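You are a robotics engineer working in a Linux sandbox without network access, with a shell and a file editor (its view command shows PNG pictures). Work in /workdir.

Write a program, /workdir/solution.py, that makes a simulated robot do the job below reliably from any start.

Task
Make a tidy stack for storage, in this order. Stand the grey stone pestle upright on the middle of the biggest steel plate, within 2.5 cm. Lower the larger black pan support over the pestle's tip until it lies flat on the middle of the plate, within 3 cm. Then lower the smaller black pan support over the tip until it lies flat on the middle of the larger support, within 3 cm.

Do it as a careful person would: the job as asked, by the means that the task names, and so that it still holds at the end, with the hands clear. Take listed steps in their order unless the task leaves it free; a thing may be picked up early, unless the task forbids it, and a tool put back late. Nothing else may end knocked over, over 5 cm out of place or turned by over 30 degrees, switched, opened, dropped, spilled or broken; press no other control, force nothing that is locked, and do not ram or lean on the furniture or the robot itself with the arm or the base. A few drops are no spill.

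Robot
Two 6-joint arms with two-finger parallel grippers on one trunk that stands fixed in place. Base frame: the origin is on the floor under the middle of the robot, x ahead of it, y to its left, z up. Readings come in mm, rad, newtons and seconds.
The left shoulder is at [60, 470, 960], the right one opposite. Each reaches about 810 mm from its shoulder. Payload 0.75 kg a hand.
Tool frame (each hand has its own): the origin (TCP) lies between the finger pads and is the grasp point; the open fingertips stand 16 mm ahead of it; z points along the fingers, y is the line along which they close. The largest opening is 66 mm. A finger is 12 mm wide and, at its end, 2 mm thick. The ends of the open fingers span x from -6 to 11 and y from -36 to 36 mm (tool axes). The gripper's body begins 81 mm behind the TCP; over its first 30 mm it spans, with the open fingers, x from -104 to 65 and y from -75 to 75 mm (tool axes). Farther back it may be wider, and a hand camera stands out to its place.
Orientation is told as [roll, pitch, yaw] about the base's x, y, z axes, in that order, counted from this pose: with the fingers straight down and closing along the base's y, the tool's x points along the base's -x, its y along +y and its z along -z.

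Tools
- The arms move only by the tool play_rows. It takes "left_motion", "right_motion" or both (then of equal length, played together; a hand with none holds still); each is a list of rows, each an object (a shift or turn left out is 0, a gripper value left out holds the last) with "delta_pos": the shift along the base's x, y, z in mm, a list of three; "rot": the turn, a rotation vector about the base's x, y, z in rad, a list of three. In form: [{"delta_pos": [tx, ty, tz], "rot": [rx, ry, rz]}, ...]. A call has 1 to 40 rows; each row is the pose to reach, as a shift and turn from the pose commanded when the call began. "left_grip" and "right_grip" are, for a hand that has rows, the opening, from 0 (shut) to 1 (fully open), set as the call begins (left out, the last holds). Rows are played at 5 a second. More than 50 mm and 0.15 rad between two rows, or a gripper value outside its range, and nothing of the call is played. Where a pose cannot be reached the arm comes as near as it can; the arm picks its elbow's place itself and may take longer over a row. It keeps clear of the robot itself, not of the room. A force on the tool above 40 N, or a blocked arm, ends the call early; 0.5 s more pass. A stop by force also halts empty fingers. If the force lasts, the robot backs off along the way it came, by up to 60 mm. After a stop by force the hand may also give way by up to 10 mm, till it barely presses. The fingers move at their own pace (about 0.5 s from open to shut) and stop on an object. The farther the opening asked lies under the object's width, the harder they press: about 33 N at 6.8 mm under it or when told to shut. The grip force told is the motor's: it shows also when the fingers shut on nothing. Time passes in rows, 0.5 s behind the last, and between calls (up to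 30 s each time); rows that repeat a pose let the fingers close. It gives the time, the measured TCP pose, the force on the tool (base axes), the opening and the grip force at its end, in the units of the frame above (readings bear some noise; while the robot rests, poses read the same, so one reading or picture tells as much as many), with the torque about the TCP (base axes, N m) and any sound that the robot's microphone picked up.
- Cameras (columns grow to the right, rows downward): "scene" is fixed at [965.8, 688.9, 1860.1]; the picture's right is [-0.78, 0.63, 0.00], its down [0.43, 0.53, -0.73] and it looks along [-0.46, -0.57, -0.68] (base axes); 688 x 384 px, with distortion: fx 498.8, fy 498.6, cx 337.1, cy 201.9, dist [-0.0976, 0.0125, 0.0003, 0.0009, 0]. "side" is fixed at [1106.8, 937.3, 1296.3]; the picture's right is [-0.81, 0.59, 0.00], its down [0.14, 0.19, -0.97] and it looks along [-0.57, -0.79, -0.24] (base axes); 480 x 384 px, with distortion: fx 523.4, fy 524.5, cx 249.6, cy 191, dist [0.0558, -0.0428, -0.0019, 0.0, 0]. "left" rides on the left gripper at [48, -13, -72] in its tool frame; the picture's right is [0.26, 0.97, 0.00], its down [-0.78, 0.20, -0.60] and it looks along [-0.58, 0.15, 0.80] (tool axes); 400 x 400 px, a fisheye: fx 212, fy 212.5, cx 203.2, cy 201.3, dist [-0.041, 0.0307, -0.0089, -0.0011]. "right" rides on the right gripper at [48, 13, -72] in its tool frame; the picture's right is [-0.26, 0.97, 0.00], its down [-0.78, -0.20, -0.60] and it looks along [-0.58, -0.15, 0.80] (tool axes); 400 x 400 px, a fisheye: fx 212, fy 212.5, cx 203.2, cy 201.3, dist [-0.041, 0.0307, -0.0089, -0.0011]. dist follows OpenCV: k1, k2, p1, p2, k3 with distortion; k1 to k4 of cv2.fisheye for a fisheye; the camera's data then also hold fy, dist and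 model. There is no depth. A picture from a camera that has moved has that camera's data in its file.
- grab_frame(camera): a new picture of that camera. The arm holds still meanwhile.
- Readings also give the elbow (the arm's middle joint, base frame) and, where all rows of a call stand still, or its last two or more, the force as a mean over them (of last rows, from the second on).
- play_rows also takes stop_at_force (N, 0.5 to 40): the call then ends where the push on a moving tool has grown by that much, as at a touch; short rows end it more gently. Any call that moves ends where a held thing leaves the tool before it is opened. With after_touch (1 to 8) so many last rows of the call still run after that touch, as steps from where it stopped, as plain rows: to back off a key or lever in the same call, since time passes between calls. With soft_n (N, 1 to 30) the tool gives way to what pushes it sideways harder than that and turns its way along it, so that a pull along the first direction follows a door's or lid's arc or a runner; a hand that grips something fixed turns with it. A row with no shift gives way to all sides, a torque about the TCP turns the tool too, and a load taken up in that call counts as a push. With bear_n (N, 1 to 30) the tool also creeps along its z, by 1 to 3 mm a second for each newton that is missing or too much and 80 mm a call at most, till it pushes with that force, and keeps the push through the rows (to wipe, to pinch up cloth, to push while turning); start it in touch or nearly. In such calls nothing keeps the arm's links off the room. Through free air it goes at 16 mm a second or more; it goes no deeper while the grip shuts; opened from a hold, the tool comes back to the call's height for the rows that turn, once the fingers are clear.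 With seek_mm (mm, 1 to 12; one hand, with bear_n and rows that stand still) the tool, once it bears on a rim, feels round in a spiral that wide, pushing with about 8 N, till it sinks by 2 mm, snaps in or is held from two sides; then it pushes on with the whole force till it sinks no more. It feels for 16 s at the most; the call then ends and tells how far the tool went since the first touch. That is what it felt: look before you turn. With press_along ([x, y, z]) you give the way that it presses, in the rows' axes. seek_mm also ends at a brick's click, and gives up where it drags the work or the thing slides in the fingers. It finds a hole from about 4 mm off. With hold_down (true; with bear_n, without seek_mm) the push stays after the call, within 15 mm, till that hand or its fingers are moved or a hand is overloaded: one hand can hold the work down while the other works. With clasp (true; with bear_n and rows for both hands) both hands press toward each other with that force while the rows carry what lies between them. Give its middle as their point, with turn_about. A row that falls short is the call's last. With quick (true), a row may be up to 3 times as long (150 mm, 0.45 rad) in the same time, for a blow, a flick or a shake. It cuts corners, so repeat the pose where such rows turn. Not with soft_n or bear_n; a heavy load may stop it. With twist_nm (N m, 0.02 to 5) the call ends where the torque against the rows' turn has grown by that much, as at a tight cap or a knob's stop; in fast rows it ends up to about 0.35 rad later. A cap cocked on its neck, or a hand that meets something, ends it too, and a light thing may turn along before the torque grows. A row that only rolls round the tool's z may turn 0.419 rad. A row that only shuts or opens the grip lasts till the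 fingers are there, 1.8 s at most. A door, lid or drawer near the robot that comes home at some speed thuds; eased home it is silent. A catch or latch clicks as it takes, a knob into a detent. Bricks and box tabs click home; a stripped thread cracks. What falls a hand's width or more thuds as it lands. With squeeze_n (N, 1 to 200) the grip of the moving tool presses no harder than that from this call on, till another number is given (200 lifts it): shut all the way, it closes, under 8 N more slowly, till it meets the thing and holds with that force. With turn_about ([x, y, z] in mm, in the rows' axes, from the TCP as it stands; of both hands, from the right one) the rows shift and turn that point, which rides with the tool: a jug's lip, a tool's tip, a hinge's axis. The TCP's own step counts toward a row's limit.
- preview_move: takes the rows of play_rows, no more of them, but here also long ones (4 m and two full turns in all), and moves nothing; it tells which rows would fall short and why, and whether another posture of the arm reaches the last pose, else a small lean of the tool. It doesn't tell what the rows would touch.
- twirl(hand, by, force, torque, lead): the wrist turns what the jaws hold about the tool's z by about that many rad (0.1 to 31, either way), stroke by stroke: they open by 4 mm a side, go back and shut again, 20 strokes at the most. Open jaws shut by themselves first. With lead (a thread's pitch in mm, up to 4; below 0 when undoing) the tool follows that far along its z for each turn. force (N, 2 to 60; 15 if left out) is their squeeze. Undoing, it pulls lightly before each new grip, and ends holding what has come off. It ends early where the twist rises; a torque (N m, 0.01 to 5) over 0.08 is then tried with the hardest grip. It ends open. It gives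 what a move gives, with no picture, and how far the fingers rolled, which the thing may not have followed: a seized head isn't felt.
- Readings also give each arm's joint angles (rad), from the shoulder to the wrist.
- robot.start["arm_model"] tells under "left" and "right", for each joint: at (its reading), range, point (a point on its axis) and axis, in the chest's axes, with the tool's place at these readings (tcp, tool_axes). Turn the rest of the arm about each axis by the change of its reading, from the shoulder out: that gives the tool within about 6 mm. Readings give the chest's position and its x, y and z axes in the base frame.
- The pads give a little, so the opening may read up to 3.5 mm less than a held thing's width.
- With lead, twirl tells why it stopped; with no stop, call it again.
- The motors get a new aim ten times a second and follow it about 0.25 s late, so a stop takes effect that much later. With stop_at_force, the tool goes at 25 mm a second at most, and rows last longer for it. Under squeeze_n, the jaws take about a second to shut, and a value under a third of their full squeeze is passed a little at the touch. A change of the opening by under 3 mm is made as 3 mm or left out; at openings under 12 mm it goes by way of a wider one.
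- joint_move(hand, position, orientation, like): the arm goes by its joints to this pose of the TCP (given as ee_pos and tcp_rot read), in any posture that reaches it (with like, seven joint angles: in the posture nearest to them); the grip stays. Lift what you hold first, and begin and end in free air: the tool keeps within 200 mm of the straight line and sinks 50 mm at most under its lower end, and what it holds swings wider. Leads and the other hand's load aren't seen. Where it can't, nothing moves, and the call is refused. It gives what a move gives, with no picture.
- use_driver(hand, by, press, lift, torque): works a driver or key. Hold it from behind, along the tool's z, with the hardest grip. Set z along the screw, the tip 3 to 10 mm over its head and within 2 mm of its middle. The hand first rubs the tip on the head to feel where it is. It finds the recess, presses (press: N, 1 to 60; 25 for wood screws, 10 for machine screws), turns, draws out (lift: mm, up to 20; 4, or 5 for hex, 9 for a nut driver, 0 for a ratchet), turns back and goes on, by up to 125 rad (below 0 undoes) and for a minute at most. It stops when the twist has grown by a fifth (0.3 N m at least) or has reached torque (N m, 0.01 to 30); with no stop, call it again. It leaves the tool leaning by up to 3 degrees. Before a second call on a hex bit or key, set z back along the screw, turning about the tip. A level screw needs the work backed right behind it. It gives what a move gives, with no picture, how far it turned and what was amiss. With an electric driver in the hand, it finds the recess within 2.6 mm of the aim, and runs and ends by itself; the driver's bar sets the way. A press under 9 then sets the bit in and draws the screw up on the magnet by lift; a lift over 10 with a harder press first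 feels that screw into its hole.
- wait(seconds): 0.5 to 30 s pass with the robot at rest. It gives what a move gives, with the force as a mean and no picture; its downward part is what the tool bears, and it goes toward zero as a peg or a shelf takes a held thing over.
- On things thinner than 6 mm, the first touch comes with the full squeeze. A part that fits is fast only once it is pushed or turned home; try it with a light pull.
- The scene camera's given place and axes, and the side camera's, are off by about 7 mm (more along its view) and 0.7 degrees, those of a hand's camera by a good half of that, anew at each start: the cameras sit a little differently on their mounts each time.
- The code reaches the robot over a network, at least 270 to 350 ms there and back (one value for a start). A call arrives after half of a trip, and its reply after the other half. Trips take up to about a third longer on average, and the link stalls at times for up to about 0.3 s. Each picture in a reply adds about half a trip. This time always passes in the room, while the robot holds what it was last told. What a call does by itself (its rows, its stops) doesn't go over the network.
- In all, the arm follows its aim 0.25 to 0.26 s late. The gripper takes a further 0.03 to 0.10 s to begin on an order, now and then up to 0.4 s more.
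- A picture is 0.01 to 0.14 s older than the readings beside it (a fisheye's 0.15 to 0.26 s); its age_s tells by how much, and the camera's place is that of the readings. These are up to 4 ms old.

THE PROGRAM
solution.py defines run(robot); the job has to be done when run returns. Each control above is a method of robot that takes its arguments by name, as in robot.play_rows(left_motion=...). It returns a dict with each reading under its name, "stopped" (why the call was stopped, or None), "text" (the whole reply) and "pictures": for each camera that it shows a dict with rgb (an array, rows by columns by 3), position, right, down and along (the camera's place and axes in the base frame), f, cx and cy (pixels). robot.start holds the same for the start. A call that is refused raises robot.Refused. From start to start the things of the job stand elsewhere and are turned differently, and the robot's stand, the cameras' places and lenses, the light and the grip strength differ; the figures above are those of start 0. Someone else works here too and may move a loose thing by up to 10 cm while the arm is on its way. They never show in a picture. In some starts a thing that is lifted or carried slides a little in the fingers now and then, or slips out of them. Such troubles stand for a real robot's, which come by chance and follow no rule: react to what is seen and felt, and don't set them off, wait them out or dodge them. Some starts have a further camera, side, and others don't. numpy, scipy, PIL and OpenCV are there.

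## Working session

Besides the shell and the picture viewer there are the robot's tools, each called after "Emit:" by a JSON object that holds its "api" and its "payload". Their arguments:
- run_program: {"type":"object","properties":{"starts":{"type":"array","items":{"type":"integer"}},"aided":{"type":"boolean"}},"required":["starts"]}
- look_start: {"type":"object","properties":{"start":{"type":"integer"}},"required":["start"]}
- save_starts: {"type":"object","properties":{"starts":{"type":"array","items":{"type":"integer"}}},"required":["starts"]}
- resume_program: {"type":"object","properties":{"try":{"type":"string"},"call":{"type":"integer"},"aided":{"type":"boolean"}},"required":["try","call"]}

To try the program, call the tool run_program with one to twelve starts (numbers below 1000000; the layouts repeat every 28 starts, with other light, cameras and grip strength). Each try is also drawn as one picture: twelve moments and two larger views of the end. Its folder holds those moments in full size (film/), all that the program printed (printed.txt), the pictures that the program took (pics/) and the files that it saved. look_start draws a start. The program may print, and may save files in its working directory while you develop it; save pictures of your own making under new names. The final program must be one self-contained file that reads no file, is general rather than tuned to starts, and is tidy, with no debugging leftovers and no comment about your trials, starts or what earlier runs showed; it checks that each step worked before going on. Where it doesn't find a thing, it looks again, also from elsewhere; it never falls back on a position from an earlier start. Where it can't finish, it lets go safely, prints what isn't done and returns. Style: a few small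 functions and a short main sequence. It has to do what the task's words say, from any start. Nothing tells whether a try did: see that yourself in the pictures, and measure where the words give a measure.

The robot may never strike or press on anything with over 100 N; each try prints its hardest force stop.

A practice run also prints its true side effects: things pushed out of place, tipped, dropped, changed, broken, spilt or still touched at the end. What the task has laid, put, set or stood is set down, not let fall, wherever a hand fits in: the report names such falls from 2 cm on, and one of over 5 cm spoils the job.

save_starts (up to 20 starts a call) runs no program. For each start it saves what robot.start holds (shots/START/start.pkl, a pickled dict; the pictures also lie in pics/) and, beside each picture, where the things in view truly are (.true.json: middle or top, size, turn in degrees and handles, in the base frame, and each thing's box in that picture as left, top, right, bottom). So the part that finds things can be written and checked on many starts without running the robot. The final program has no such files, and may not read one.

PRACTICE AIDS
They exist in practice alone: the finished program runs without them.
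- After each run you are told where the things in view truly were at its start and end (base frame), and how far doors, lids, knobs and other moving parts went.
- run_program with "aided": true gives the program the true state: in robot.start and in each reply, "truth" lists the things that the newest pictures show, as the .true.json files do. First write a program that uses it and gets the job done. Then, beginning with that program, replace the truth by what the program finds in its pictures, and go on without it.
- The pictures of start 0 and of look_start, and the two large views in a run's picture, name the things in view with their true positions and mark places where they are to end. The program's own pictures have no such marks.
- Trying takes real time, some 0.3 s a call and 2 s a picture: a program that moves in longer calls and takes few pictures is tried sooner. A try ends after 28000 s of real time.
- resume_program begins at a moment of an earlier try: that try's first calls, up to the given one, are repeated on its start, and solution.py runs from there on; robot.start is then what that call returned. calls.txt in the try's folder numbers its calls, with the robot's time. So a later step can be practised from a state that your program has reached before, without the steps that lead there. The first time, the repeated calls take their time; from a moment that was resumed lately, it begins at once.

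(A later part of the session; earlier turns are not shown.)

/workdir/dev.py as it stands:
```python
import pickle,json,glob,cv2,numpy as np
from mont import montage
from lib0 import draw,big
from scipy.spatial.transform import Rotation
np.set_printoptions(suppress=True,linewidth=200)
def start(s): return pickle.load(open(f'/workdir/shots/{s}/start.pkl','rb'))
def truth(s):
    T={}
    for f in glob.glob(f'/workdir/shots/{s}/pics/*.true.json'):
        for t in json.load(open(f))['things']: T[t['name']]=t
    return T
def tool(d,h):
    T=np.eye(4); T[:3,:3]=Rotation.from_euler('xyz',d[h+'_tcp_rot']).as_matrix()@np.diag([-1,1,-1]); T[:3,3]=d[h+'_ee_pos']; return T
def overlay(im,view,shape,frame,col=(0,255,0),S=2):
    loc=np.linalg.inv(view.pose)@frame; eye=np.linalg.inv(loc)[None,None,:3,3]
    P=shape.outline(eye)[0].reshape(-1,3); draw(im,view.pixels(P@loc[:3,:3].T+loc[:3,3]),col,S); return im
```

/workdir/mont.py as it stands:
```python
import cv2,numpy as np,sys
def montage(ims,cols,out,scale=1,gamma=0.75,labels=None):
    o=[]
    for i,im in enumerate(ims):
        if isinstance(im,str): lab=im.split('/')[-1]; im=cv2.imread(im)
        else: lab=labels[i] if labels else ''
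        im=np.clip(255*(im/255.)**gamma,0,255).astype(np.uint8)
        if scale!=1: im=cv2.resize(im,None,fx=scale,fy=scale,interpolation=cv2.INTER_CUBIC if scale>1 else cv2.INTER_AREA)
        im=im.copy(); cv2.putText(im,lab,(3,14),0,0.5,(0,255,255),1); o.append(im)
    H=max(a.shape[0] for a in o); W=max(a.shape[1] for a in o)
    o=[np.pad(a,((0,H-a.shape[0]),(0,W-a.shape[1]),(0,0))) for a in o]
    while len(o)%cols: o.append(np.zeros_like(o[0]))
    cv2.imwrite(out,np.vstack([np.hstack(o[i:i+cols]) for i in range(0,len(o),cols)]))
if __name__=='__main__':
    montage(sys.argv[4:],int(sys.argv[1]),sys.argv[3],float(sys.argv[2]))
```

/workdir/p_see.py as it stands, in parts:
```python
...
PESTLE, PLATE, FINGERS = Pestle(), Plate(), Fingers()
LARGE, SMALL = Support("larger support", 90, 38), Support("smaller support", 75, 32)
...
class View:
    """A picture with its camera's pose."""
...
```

```bash
cd /workdir && head -135 runs/004_start0/printed.txt | cut -c1-230
```

```text
      fit fingers r=0.46 at [ 261.6  106.1 1085.4] tilt [-0.4  0.6] yaw 180 moved [-6.9 -4.   5.7 -0.   0.  -0. ] 
      fit fingers r=0.41 at [ 260.3 -111.  1083.8] tilt [-0.3 -0.5] yaw 180 moved [-6.1  3.4  3.6  0.   0.  -0. ] 
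[1] t=3.1 left n=10 d=[ 41.5 159.9  40.3] r=[ -3.3 -10.  -30. ] -> [311.7, 268.9, 1119.1] F=[9.4, -9.7, 7.7] w=66.1 gf=0.0 q=[39. -1. 91.  9.]    
[2] t=6.0 right n=10 d=[  43.6 -155.6   39.8] r=[ 3.2 -9.9 30. ] -> [313.5, -267.4, 1117.8] F=[7.4, 7.6, 4.9] w=66.1 gf=0.0 q=[39. -1. 91.  9.]    
   [5] locate n=385 [-0.7  8.4 -1.5  1.9 -1.8 -1. ] cam z=317
   [5] locate n=416 [-14.9  14.2   3.4   2.2  -1.   -4.3] cam z=324
      search plate r=0.46 at [571.1   9.8 857.7] tilt [ 0. -0.] yaw -0   | true[570.0, 10.0, 872.0] tilt 0 yaw 90.0 err [ 1.1 -0.2 -2.3]
      search pestle r=0.32 at [395.1 121.2 861.1] tilt [ 0. -0.] yaw -0   | true[392.0, 122.0, 936.0] tilt 0 yaw -16.0 err [ 3.1 -0.8  1.1]
      search larger support r=0.43 at [ 428.2 -332.1  859.2] tilt [ 0. -0.] yaw 45   | true[425.0, -334.0, 878.0] tilt 0 yaw -90.0 err [ 3.2  1.9 -0.3]
      search smaller support r=0.47 at [462.1 260.  858.8] tilt [-0.  0.] yaw 48   | true[461.0, 263.0, 878.0] tilt 0 yaw 3.0 err [ 1.1 -3.  -0.7]
[6] t=24.6 left n=18 d=[ 53.9 -76.4 -17.7] r=[-36.9 -28.3 -38.7] -> [361.9, 194.6, 1109.3] F=[1.0, -0.2, 6.5] w=66.1 gf=0.1 q=[ 25.  53.  52. -70.]    
   [7] locate n=0 [0. 0. 0. 0. 0. 0.] cam z=252
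      fit pestle r=0.35 at [405.6 110.5 862.5] tilt [ 0. -0.] yaw -0 moved [ 10.4 -10.8   1.4  -0.   -0.   -0. ]  | true[392.0, 122.0, 936.0] tilt 0 yaw -16.0 err [ 13.6 -11.5   2.5]
[8] t=28.8 left n=10 d=[ 16.2  -9.4 -81.1] r=[1.4 0.3 0.3] -> [379.2, 186.5, 1028.1] F=[0.8, 1.7, 4.8] w=66.1 gf=0.2 q=[ 25.  63.  43. -86.]    
   [9] locate n=0 [0. 0. 0. 0. 0. 0.] cam z=173
      fit pestle r=0.31 at [405.8 115.9 864.4] tilt [-0.  0.] yaw -0 moved [ 0.2  5.5  2.  -0.  -0.   0. ]  | true[392.0, 122.0, 936.0] tilt 0 yaw -16.0 err [13.8 -6.1  4.4]
[10] t=32.2 left n=6 d=[ 11.7 -30.4 -23.7] r=[ 0.3  0.1 -0.1] -> [388.6, 158.1, 998.2] F=[-11.4, 7.9, 0.6] w=66.1 gf=0.0 q=[ 29.  67.  39. -89.]    
   [11] locate n=0 [0. 0. 0. 0. 0. 0.] cam z=144
      fit pestle r=0.42 at [402.7 119.  867.7] tilt [-0.  0.] yaw -0 moved [-3.1  3.   3.2 -0.   0.   0. ]  | true[392.0, 122.0, 936.0] tilt 0 yaw -16.0 err [10.7 -3.   7.7]
[12] t=35.4 left n=6 d=[ 11.8 -33.6 -16.3] r=[-0.3 -0.9  0.1] -> [399.9, 124.0, 982.0] F=[-9.4, 8.7, 0.9] w=66.1 gf=0.1 q=[ 33.  69.  34. -90.]    
   [13] locate n=0 [0. 0. 0. 0. 0. 0.] cam z=127
      fit pestle r=0.29 at [400.7 120.4 867.8] tilt [-0.  0.] yaw -0 moved [-2.   1.4  0.1 -0.  -0.  -0. ]  | true[392.0, 122.0, 936.0] tilt 0 yaw -16.0 err [ 8.7 -1.6  7.8]
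[14] t=37.8 left n=2 d=[-1.5  1.9  0. ] r=[-0.5 -0.2  0.1] -> [402.3, 122.3, 984.1] F=[5.3, -0.9, 5.1] w=66.1 gf=0.0 q=[ 33.  71.  34. -92.]    
   [15] locate n=0 [0. 0. 0. 0. 0. 0.] cam z=128
      fit pestle r=0.29 at [401.3 118.7 867.6] tilt [-0. -0.] yaw -0 moved [ 0.6 -1.7 -0.1  0.   0.  -0. ]  | true[392.0, 122.0, 936.0] tilt 0 yaw -16.0 err [ 9.3 -3.3  7.6]
[16] t=41.0 left n=4 d=[0. 0. 0.] r=[0. 0. 0.] -> [401.9, 122.0, 984.1] F=[-0.8, -3.8, 3.6] w=25.5 gf=32.9 q=[ 33.  72.  34. -93.] {'left_grip': 0}   
   [17] locate n=0 [0. 0. 0. 0. 0. 0.] cam z=128
[18] t=44.4 left n=8 d=[ 0.  0. 50.] r=[0. 0. 0.] -> [401.3, 124.3, 1009.7] F=[0.6, -1.1, -13.8] w=25.5 gf=33.0 q=[ 33.  60.  38. -78.]    
   [19] locate n=0 [0. 0. 0. 0. 0. 0.] cam z=157
      fit pestle r=0.26 at [396.1 121.8 895.5] tilt [4.  0.1] yaw 0 moved [ 0.2 -2.3  2.2 -1.7  1.8  0.4]  | true[393.0, 125.0, 962.0] tilt 2 yaw -15.0 err [ 8.4 -3.1  9.3]
      fit plate r=0.14 at [572.7   3.5 857.7] tilt [ 0. -0.] yaw -0 moved [ 1.6 -6.2 -0.   0.  -0.   0. ]  | true[570.0, 10.0, 872.0] tilt 0 yaw 90.0 err [ 2.7 -6.5 -2.3]
[20] t=50.1 left n=18 d=[ 170.1 -118.3   13.8] r=[ 1.  -3.9 27.7] -> [571.1, 6.5, 1031.2] F=[-17.9, 17.2, -7.7] w=25.5 gf=32.8 q=[42.  1. 33. -4.]    
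   [21] locate n=0 [0. 0. 0. 0. 0. 0.] cam z=175
      fit pestle r=0.31 at [582.4   6.4 916.5] tilt [-3.  -2.4] yaw 28 moved [ 4.9 -0.7 -0.5  1.8 -1.6  0.2]  | true[567.0, 4.0, 988.0] tilt 6 yaw 13.0 err [11.4 -0.9  4.4]
      fit plate r=0.28 at [581.5   3.2 858.1] tilt [ 0. -0.] yaw -0 moved [ 8.8 -0.3  0.4  0.   0.  -0. ]  | true[570.0, 10.0, 872.0] tilt 0 yaw 90.0 err [11.5 -6.8 -1.9]
[22] t=52.8 left n=3 d=[ 5.1  1.8 -7.3] r=[-2.4  3.  -0.2] -> [574.8, 6.4, 1024.1] F=[-22.2, 18.1, -8.9] w=25.5 gf=33.0 q=[41.  7. 33. -7.]    
   [23] locate n=0 [0. 0. 0. 0. 0. 0.] cam z=169
      fit pestle r=0.30 at [580.6   1.1 909.4] tilt [-1.5  1.3] yaw 28 moved [-0.1 -0.2  0.2 -1.3 -1.2 -0.3]  | true[568.0, 2.0, 980.0] tilt 4 yaw 13.0 err [10.6  0.8  5.4]
      fit plate r=0.28 at [585.4   0.2 858.3] tilt [ 0. -0.] yaw -0 moved [ 4.  -3.   0.2  0.  -0.  -0. ]  | true[570.0, 10.0, 872.0] tilt 0 yaw 90.0 err [15.4 -9.8 -1.7]
[24] t=56.3 left n=7 d=[  7.8  -3.5 -30.4] r=[1.3 1.5 0.3] -> [581.6, 3.7, 994.1] F=[-24.2, 18.3, -7.9] w=25.5 gf=32.9 q=[41.  6. 33. -7.]    
   [25] locate n=0 [0. 0. 0. 0. 0. 0.] cam z=142
      fit pestle r=0.32 at [585.4   0.7 875.9] tilt [-1.9  1.3] yaw 28 moved [ 0.8 -0.6 -3.3 -1.4 -1.8 -0.4]  | true[575.0, 1.0, 950.0] tilt 2 yaw 13.0 err [7.9 1.5 1.8]
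      fit plate r=0.29 at [584.4   1.5 860.1] tilt [ 0. -0.] yaw -0 moved [-1.1  1.3  1.8 -0.   0.  -0. ]  | true[570.0, 10.0, 872.0] tilt 0 yaw 90.0 err [14.4 -8.5  0.1]
[26] t=59.0 left n=3 d=[ 2.9 -1.9 -7. ] r=[1.3 1.9 0.5] -> [585.0, 2.1, 987.3] F=[-24.7, 21.3, -9.0] w=25.5 gf=33.4 q=[41.  5. 37. -5.]    
   [27] locate n=0 [0. 0. 0. 0. 0. 0.] cam z=138
      fit pestle r=0.33 at [585.6   1.2 868.7] tilt [-0.9  0.9] yaw 28 moved [ 0.5 -0.5 -0.3 -0.8 -0.7 -0. ]  | true[577.0, 0.0, 944.0] tilt 1 yaw 14.0 err [7.5 2.3 0.7]
      fit plate r=0.29 at [584.1   2.4 859.9] tilt [ 0. -0.] yaw -0 moved [-0.2  0.9 -0.3 -0.   0.   0. ]  | true[570.0, 10.0, 872.0] tilt 0 yaw 90.0 err [14.1 -7.6 -0.1]
[28] t=61.6 left n=3 d=[ 0.3 -0.5 -6.8] r=[0.9 0.9 0. ] -> [586.3, 1.8, 983.9] F=[-19.8, 16.8, -5.9] w=25.5 gf=32.8 q=[41.  5. 38. -5.]    
   [29] locate n=0 [0. 0. 0. 0. 0. 0.] cam z=135
[30] t=64.3 left n=4 d=[0. 0. 0.] r=[0. 0. 0.] -> [586.7, 1.5, 984.7] F=[-11.4, 9.3, -3.6] w=65.5 gf=0.0 q=[41.  5. 38. -4.] {'left_grip': 1}   
   [31] locate n=31 [ -5.7  -0.3 -16.2  -1.3  -1.8  -1.4] cam z=120
[32] t=68.2 left n=11 d=[-52.4  47.8  55.4] r=[0. 0. 0.] -> [538.0, 45.2, 1028.0] F=[18.5, -16.5, 1.7] w=65.5 gf=0.1 q=[41.  5. 36. -5.]    
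   [33] locate n=0 [0. 0. 0. 0. 0. 0.] cam z=165
      fit pestle r=0.36 at [589.4  -5.5 863.4] tilt [ 0.7 -0.9] yaw 28 moved [ 5.3 -8.  -0.6  0.9  0.7  0. ]  | true[577.0, 2.0, 940.0] tilt 0 yaw 14.0 err [13.4 -8.8 -0.6]
[34] t=71.1 left n=5 d=[ 0.  0. 80.] r=[0. 0. 0.] -> [537.5, 46.3, 1117.3] F=[-13.0, 10.4, -11.0] w=65.5 gf=0.1 q=[41.  4. 52. -3.]    
[35] t=72.7 left n=4 d=[0. 0. 0.] r=[0. 0. 0.] -> [537.5, 46.1, 1117.8] F=[-10.7, 10.4, -10.4] w=65.5 gf=0.1 q=[41.  4. 52. -3.] {'left_grip': 1}   
[36] t=76.8 left n=16 d=[-225.6  229.6   15.1] r=[24.2 33.8 12.4] -> [314.3, 274.3, 1143.8] F=[10.4, -9.3, 8.6] w=65.5 gf=0.0 q=[37.  1. 96.  8.]    
[37] t=80.0 right n=12 d=[  19.  -167.   -94.2] r=[ 18.3 -28.9  16.5] -> [328.7, -438.0, 1034.2] F=[0.1, 3.1, 5.5] w=66.1 gf=0.1 q=[-21.  45.  63. -85.]    
   [38] locate n=0 [0. 0. 0. 0. 0. 0.] cam z=194
      fit larger support r=0.38 at [ 417.6 -308.3  862.6] tilt [ 0. -0.] yaw 48 moved [-10.6  23.8   3.4   0.   -0.    2.8]  | true[425.0, -334.0, 878.0] tilt 0 yaw -90.0 err [-7.4 25.7  3.1]
[39] t=84.2 right n=10 d=[  1.   23.7 -79.6] r=[-1.1  1.   2.4] -> [328.9, -415.8, 954.8] F=[0.7, -2.7, 8.0] w=66.1 gf=0.1 q=[-14.  53.  48. -97.]    
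   [40] locate n=0 [0. 0. 0. 0. 0. 0.] cam z=117
      fit larger support r=0.32 at [ 419.2 -310.6  863.1] tilt [ 0. -0.] yaw 48 moved [ 1.6 -2.3  0.6 -0.   0.   0.3]  | true[425.0, -334.0, 878.0] tilt 0 yaw -90.0 err [-5.8 23.4  3.6]
[41] t=87.4 right n=6 d=[ 24.5  22.3 -31.4] r=[-0.3 -0.1  0.4] -> [352.1, -392.1, 922.3] F=[-2.6, -2.8, 5.8] w=66.1 gf=0.1 q=[  -6.   62.   37. -104.]    
   [42] locate n=51 [ -5.3 -11.6   5.   -0.4  -0.   -2.8] cam z=89
      fit larger support r=0.19 at [ 425.5 -329.6  866.3] tilt [0. 0.] yaw 45 moved [  6.3 -19.    3.2  -0.    0.   -3. ]  | true[425.0, -334.0, 878.0] tilt 0 yaw -90.0 err [0.5 4.4 6.8]
[43] t=90.6 right n=7 d=[ 29.1  20.6 -32.1] r=[ 0.4 -0.  -0.2] -> [377.4, -371.9, 887.3] F=[-10.4, -2.7, 2.9] w=66.1 gf=0.0 q=[  -0.   76.   30. -116.]    
   [44] locate n=15 [-0.9  0.7 -1.4  0.9  0.4 -0.1] cam z=54
      fit larger support r=0.17 at [ 421.7 -331.9  868. ] tilt [0. 0.] yaw 45 moved [-3.8 -2.3  1.7 -0.   0.  -0.1]  | true[425.0, -334.0, 878.0] tilt 0 yaw -90.0 err [-3.3  2.1  8.5]
[45] t=92.8 right n=2 d=[ 0.8 -2.8  5.5] r=[-0.6 -1.1 -0.1] -> [378.3, -373.6, 887.8] F=[0.2, 1.9, -5.7] w=66.1 gf=0.0 q=[  -0.   76.   30. -116.]    
   [46] locate n=18 [ 0.4  0.6  0.8 -0.6  0.4 -0.2] cam z=55
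      fit larger support r=0.17 at [ 422.2 -331.2  867.5] tilt [0. 0.] yaw 45 moved [ 0.5  0.6 -0.5 -0.  -0.   0.2]  | true[425.0, -334.0, 878.0] tilt 0 yaw -90.0 err [-2.8  2.8  8. ]
[47] t=95.8 right n=4 d=[0. 0. 0.] r=[0. 0. 0.] -> [379.1, -374.1, 888.4] F=[4.6, -0.6, 0.8] w=7.7 gf=32.7 q=[  -0.   76.   30. -116.] {'right_grip': 0}   
   [48] locate n=17 [ 4.4 -0.8 -2.3  1.2 -0.2 -0.2] cam z=53
[49] t=98.9 right n=8 d=[ 0.  0. 50.] r=[0. 0. 0.] -> [378.9, -375.3, 931.5] F=[0.3, 0.9, -13.5] w=7.3 gf=33.3 q=[ -0.  58.  35. -94.]    
   [50] locate n=0 [0. 0. 0. 0. 0. 0.] cam z=98
      fit larger support r=0.12 at [ 425.  -328.9  910.6] tilt [ 3.6 -1. ] yaw 47 moved [-2.8  4.8 -0.   0.1  2.9  2.7]  | true[422.0, -336.0, 907.0] tilt 17 yaw -88.0 err [ 4.2  6.8 22. ]
      fit pestle r=0.00 at [589.4  -5.5 863.4] tilt [ 0.7 -0.9] yaw 28 moved [-0. -0. -0. -0.  0. -0.]  | true[577.0, 2.0, 940.0] tilt 0 yaw 14.0 err [13.4 -8.8 -0.6]
[51] t=103.4 right n=12 d=[  0.   0. 135.] r=[0. 0. 0.] -> [384.1, -375.7, 1063.0] F=[1.8, 0.1, -14.3] w=7.0 gf=33.4 q=[ -0.  36.  56. -64.]    
[52] t=110.2 right n=30 d=[153.3 328.5   0.8] r=[-0.9 -4.1 -5.1] -> [537.8, -47.5, 1062.8] F=[-19.6, -19.3, -12.0] w=7.0 gf=33.2 q=[43. -6. 50. -2.]    
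   [53] locate n=67 [-0.4  6.2 -6.9 -0.2 -1.4  1.7] cam z=218
      fit larger support r=0.08 at [ 589.5    5.3 1043.7] tilt [ 0.8 -3.3] yaw 41 moved [ 2.3  1.7  3.7  4.5  3.4 -2.1]  | true[576.0, -5.0, 1035.0] tilt 27 yaw -88.0 err [13.8  9.2 27.2]
      fit pestle r=0.13 at [597.3  -6.9 864.7] tilt [ 0.7 -0.9] yaw 28 moved [ 7.9 -1.3  1.3  0.   0.  -0. ]  | true[617.0, 85.0, 892.0] tilt 83 yaw -32.0 err [-18.7 -93.1  48.7]
[54] t=113.3 right n=4 d=[  8.  -11.6   3.4] r=[-3.3 -0.8  0.6] -> [543.5, -56.1, 1065.3] F=[-16.5, -15.3, -10.7] w=7.0 gf=33.1 q=[42. -7. 53. -5.]    
   [55] locate n=264 [-1.   0.8  5.7 -1.3  0.5  0.7] cam z=228
      fit larger support r=0.07 at [ 592.3   -2.  1045.9] tilt [1.4 1. ] yaw 44 moved [ 0.3  0.1 -0.5  0.2  0.7  1.3]  | true[582.0, -16.0, 1036.0] tilt 29 yaw -88.0 err [10.7 14.3 28.4]
      fit pestle r=0.11 at [594.3  -6.8 863.8] tilt [ 0.7 -0.9] yaw 28 moved [-3.   0.1 -0.8 -0.   0.   0. ]  | true[617.0, 85.0, 892.0] tilt 83 yaw -32.0 err [-21.7 -93.   47.8]
[56] t=118.3 right n=14 d=[ -0.7  -2.9 -78.1] r=[ 1.  -1.4 -2.4] -> [544.9, -62.4, 989.3] F=[5.8, 4.3, 2.0] w=6.6 gf=32.8 q=[ 42. -13.  36.   3.]    
   [57] locate n=95 [ 0.9 -0.4  0.1  0.2  0.3  0.1] cam z=150
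      fit larger support r=0.07 at [598.8  -9.8 973.5] tilt [-0.9 -0.8] yaw 42 moved [ 1.8  0.4  1.9  1.  -1.  -0.1]  | true[585.0, -23.0, 962.0] tilt 28 yaw -91.0 err [13.5 12.9 30. ]
      fit pestle r=0.13 at [598.1  -5.2 863.6] tilt [ 0.7 -0.9] yaw 28 moved [ 3.8  1.6 -0.2 -0.   0.   0. ]  | true[617.0, 85.0, 892.0] tilt 83 yaw -32.0 err [-17.9 -91.4  47.6]
[58] t=123.6 right n=16 d=[ -0.3   4.9 -89.9] r=[-0.8  0.9 -0. ] -> [545.3, -58.4, 909.6] F=[2.4, 1.6, 5.1] w=6.3 gf=33.3 q=[ 43. -20.  24.  12.]    
   [59] locate n=0 [0. 0. 0. 0. 0. 0.] cam z=70
      fit larger support r=0.23 at [596.8  -5.4 891.7] tilt [-0.7 -2.4] yaw 42 moved [-2.9  0.8 -2.8  1.1  0.4  0.8]  | true[593.0, -9.0, 917.0] tilt 4 yaw -95.0 err [ 3.6  2.8 -6.8]
      fit pestle r=0.24 at [602.7   8.5 861. ] tilt [ 0.7 -0.9] yaw 28 moved [ 4.6 13.7 -2.7  0.  -0.   0. ]  | true[616.0, 85.0, 892.0] tilt 83 yaw -33.0 err [-12.3 -77.8  44.9]
[60] t=126.6 right n=5 d=[  6.   15.1 -17. ] r=[-2.4  0.7 -0.3] -> [548.6, -45.0, 888.3] F=[-14.8, -17.2, 0.3] w=6.3 gf=32.3 q=[ 44. -21.  28.  12.]    
   [61] locate n=0 [0. 0. 0. 0. 0. 0.] cam z=52
      fit larger support r=0.18 at [601.7   6.3 870.8] tilt [-4.1  2. ] yaw 41 moved [ 2.1 -0.8  3.8 -1.6 -4.6 -1.2]  | true[594.0, 7.0, 906.0] tilt 14 yaw -92.0 err [  6.4  -0.1 -16.8]
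      fit pestle r=0.11 at [595.9  16.8 860.1] tilt [ 0.7 -0.9] yaw 28 moved [-6.8  8.3 -0.8 -0.  -0.   0. ]  | true[614.0, 86.0, 892.0] tilt 83 yaw -34.0 err [-17.1 -70.4  44.1]
[62] t=129.1 right n=3 d=[-3.4  8.9 -3.4] r=[1.9 4.1 0.9] -> [543.9, -34.7, 887.2] F=[-17.3, -17.1, 0.8] w=6.3 gf=33.3 q=[ 44. -12.  31.   6.]    
   [63] locate n=0 [0. 0. 0. 0. 0. 0.] cam z=54
[64] t=131.7 right n=4 d=[0. 0. 0.] r=[0. 0. 0.] -> [544.4, -34.7, 887.6] F=[-13.6, -13.0, 0.6] w=33.2 gf=0.0 q=[ 44. -11.  31.   5.] {'right_grip': 0.5}   
   [65] locate n=0 [0. 0. 0. 0. 0. 0.] cam z=55
[66] t=135.3 right n=11 d=[-48.8 -35.6  66.7] r=[0. 0. 0.] -> [499.9, -68.2, 936.3] F=[15.5, 13.9, -2.2] w=33.2 gf=0.0 q=[ 45. -12.  32.   6.]    
   [67] locate n=41 [-2.4  4.3  0.4 -0.2 -0.  -0.6] cam z=106
      fit larger support r=0.20 at [593.9  15.4 861.7] tilt [ 1.4 -3.5] yaw 42 moved [-2.1 -1.5 -5.3  3.5  1.4  0.2]  | true[583.0, 9.0, 900.0] tilt 14 yaw -90.0 err [ 11.3   5.2 -19.9]
[68] t=138.1 right n=5 d=[ 0.  0. 80.] r=[0. 0. 0.] -> [500.0, -68.8, 1011.1] F=[-1.1, -0.8, -9.3] w=33.2 gf=0.1 q=[45. -9. 45.  2.]    
[69] t=139.9 right n=4 d=[0. 0. 0.] r=[0. 0. 0.] -> [499.8, -69.0, 1013.3] F=[0.1, -0.8, -8.0] w=66.1 gf=0.0 q=[45. -9. 46.  2.] {'right_grip': 1}   
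[70] t=143.7 right n=15 d=[-183.9 -207.5  102.3] r=[-13.   27.3 -11.9] -> [317.8, -270.0, 1136.9] F=[8.5, 7.8, 4.2] w=66.1 gf=0.0 q=[39. -2. 94.  5.]    
[71] t=146.8 left n=11 d=[  65.8   68.5 -109. ] r=[-20.4 -27.3 -11.3] -> [375.1, 345.2, 1040.5] F=[4.6, -1.1, 5.6] w=65.5 gf=0.1 q=[  7.  36.  47. -52.]    
   [72] locate n=0 [0. 0. 0. 0. 0. 0.] cam z=185
      fit smaller support r=0.39 at [471.  252.3 859.6] tilt [-0.  0.] yaw 49 moved [ 8.9 -7.7  0.9 -0.  -0.   0.7]  | true[461.0, 263.0, 878.0] tilt 0 yaw 3.0 err [ 10.  -10.7   0.1]
[73] t=150.7 left n=9 d=[  7.5  -7.7 -73.3] r=[ 1.  -0.2  0.8] -> [382.6, 340.8, 970.1] F=[1.1, 1.4, 8.0] w=65.5 gf=0.1 q=[  9.  47.  32. -66.]    
   [74] locate n=221 [ 2.9  0.3 12.7  2.4  3.  -1.7] cam z=127
      fit smaller support r=0.51 at [463.3 258.2 858.4] tilt [-0.  0.] yaw 47 moved [-7.7  6.  -1.2  0.  -0.  -1.3]  | true[461.0, 263.0, 878.0] tilt 0 yaw 3.0 err [ 2.3 -4.8 -1.1]
[75] t=154.1 left n=7 d=[ 16.8 -16.2 -43.4] r=[-2.4 -2.4  0.5] -> [399.9, 323.2, 927.5] F=[0.5, 2.9, 5.1] w=65.5 gf=0.1 q=[ 12.  73.  23. -92.]    
   [76] locate n=119 [-1.5 -0.8  0.6 -0.2  0.2 -0.5] cam z=81
      fit smaller support r=0.46 at [463.7 258.3 859.1] tilt [-0.  0.] yaw 47 moved [ 0.4  0.1  0.7  0.  -0.   0. ]  | true[461.0, 263.0, 878.0] tilt 0 yaw 3.0 err [ 2.7 -4.7 -0.4]
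[77] t=157.1 left n=6 d=[ 25.  -18.4 -32.5] r=[ 0.1 -0.3  0.5] -> [420.0, 305.8, 889.1] F=[-11.6, 4.9, 2.0] w=65.5 gf=0.1 q=[  15.   96.   20. -114.]    
   [78] locate n=36 [ 1.1  1.7  1.7 -0.4  0.7 -1.1] cam z=44
      fit smaller support r=0.35 at [464.9 259.4 859.4] tilt [-0.  0.] yaw 47 moved [ 1.2  1.   0.3 -0.  -0.  -0.5]  | true[461.0, 263.0, 878.0] tilt 0 yaw 3.0 err [ 3.9 -3.6 -0.1]
[79] t=159.3 left n=2 d=[6.3 0.1 5. ] r=[ 0.5 -1.   0.4] -> [426.1, 306.5, 892.6] F=[-8.1, 4.6, -0.6] w=65.5 gf=0.0 q=[  15.   95.   19. -113.]    
   [80] locate n=33 [-0.3 -0.1 -0.  -0.  -0.  -0. ] cam z=47
      fit smaller support r=0.33 at [464.4 259.2 859.3] tilt [-0.  0.] yaw 47 moved [-0.5 -0.2 -0.2  0.   0.  -0.2]  | true[461.0, 263.0, 878.0] tilt 0 yaw 3.0 err [ 3.4 -3.8 -0.2]
[81] t=162.2 left n=4 d=[0. 0. 0.] r=[0. 0. 0.] -> [427.0, 306.3, 893.0] F=[-8.3, 3.8, -0.4] w=8.4 gf=33.6 q=[  15.   95.   19. -113.] {'left_grip': 0}   
   [82] locate n=0 [0. 0. 0. 0. 0. 0.] cam z=47
[83] t=165.3 left n=8 d=[ 0.  0. 50.] r=[0. 0. 0.] -> [426.1, 307.4, 927.4] F=[0.5, -0.9, -13.2] w=8.4 gf=33.0 q=[ 15.  64.  21. -80.]    
   [84] locate n=120 [-0.4 -1.6 -0.5  0.7 -0.7  1.1] cam z=84
      fit smaller support r=0.28 at [464.7 262.5 893.4] tilt [ 0.9 -1.2] yaw 48 moved [-0.5  0.9  1.3 -0.4 -0.  -0.2]  | true[463.0, 266.0, 913.0] tilt 1 yaw 3.0 err [ 2.  -3.9 -1.1]
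      fit pestle r=0.00 at [595.9  16.8 860.1] tilt [ 0.7 -0.9] yaw 28 moved [ 0.  0. -0. -0. -0. -0.]  | true[612.0, 88.0, 892.0] tilt 83 yaw -36.0 err [-15.1 -72.4  44.1]
[85] t=169.6 left n=12 d=[  0.   0. 135.] r=[0. 0. 0.] -> [432.1, 305.1, 1061.0] F=[0.1, -0.4, -13.8] w=8.4 gf=33.2 q=[ 15.  29.  41. -40.]    
[86] t=175.0 left n=23 d=[ 124.4 -243.2   16.6] r=[-1.1 -1.2  0.6] -> [556.1, 62.8, 1081.8] F=[-21.0, 18.4, -14.2] w=8.4 gf=33.0 q=[39.  1. 49. -1.]    
   [87] locate n=248 [-0.7 -0.3 -1.8 -0.2 -1.3  1.4] cam z=233
      fit smaller support r=0.23 at [ 598.7   19.5 1050.5] tilt [-2.6 -0.1] yaw 49 moved [-0.1 -0.7 -0.2 -0.3  0.1 -0.5]  | true[596.0, 22.0, 1071.0] tilt 3 yaw 5.0 err [ 1.9 -2.6 -2. ]
      fit pestle r=0.09 at [598.3  15.7 859.3] tilt [ 0.7 -0.9] yaw 28 moved [ 2.3 -1.2 -0.8 -0.   0.  -0. ]  | true[612.0, 88.0, 892.0] tilt 83 yaw -36.0 err [-12.8 -73.6  43.3]
```

View /workdir/runs/004_start0/film.png

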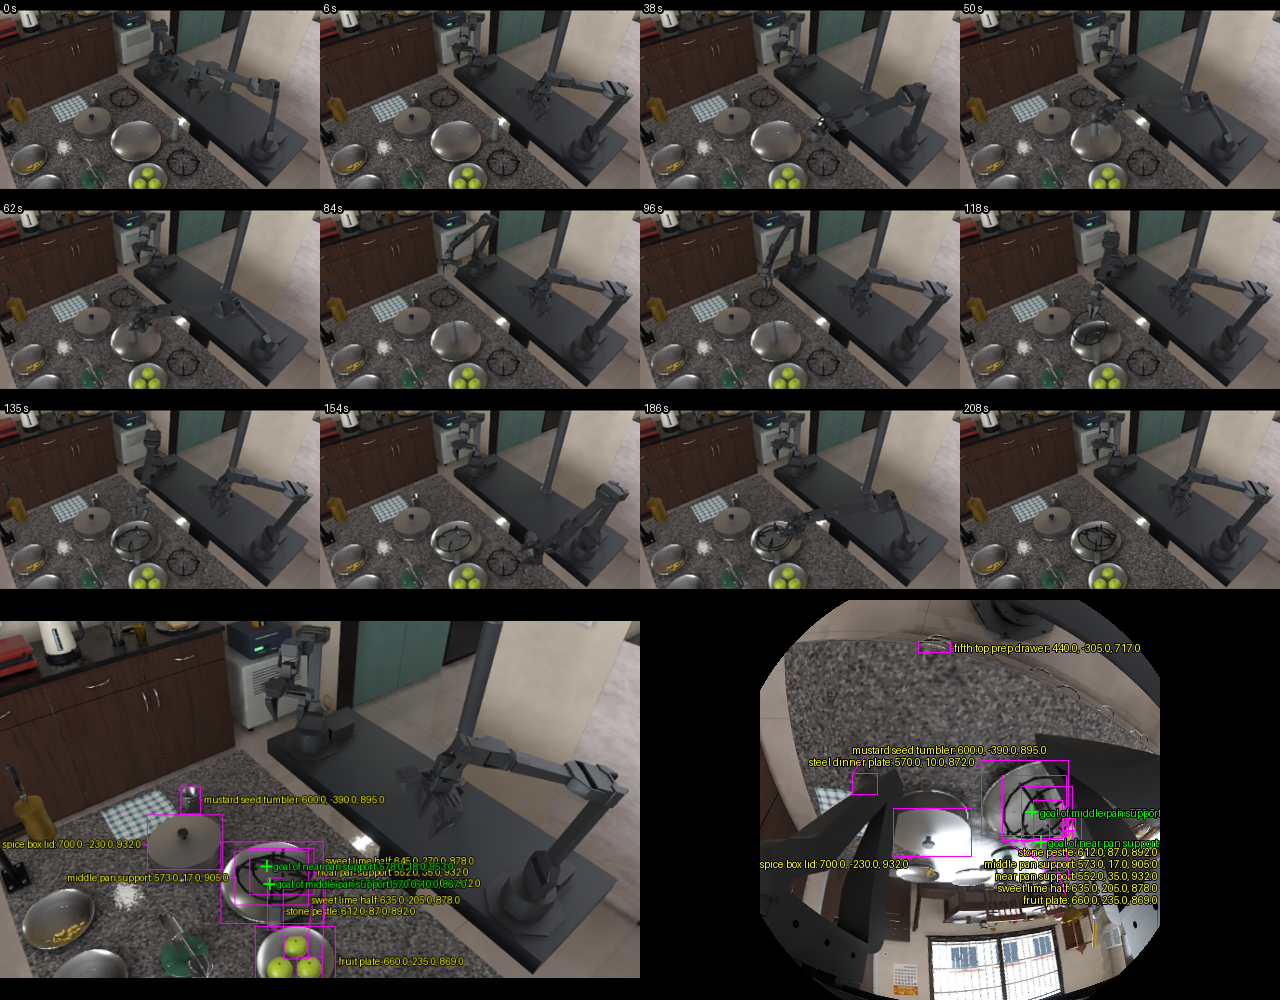

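```bash
cd /workdir && cat >> dev.py <<'E'
def load(run):
    L,P=pickle.load(open(glob.glob(f'/workdir/runs/{run}*/log.pkl')[0],'rb')); return L,P
def unpack(p,View):
    v=View(p['lens']); v.pose=p['pose'].copy(); v.clear=p['clear'].astype(np.float32); v.n=p['n']; return v
E
cat > show.py <<'E'
import sys; from dev import *; from clean import *
run=sys.argv[1]; lo,hi=int(sys.argv[2]),int(sys.argv[3]); cols=int(sys.argv[4]) if len(sys.argv)>4 else 4; S=float(sys.argv[5]) if len(sys.argv)>5 else 1
L,P=load(run); SH={s.name:s for s in(PESTLE,PLATE,LARGE,SMALL)}
ims=[];labs=[]
for k,p in P.items():
    if k=='chart' or not lo<=p['n']<=hi: continue
    v=unpack(p,View); im=cv2.resize(np.ascontiguousarray(v.lens['rgb'][...,::-1]),None,fx=2,fy=2,interpolation=cv2.INTER_CUBIC); lab=str(v.n)
    for e in L:
        if e[0] in('fit','search') and k in e[3] and e[2] in SH:
            overlay(im,v,SH[e[2]],e[5]); lab+=f' {e[2][:5]} {e[6]:.2f}'
    if v.lens['model']=='fisheye': im=im[::-1,::-1]
    else: im=cv2.resize(im,(800,446))
    ims.append(cv2.resize(im,None,fx=S/2,fy=S/2,interpolation=cv2.INTER_AREA)); labs.append(lab)
montage(ims,cols,'v/show.png',1,labels=labs)
E
python3 show.py 004 5 50 5 0.9
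```

```text
(no output)
```

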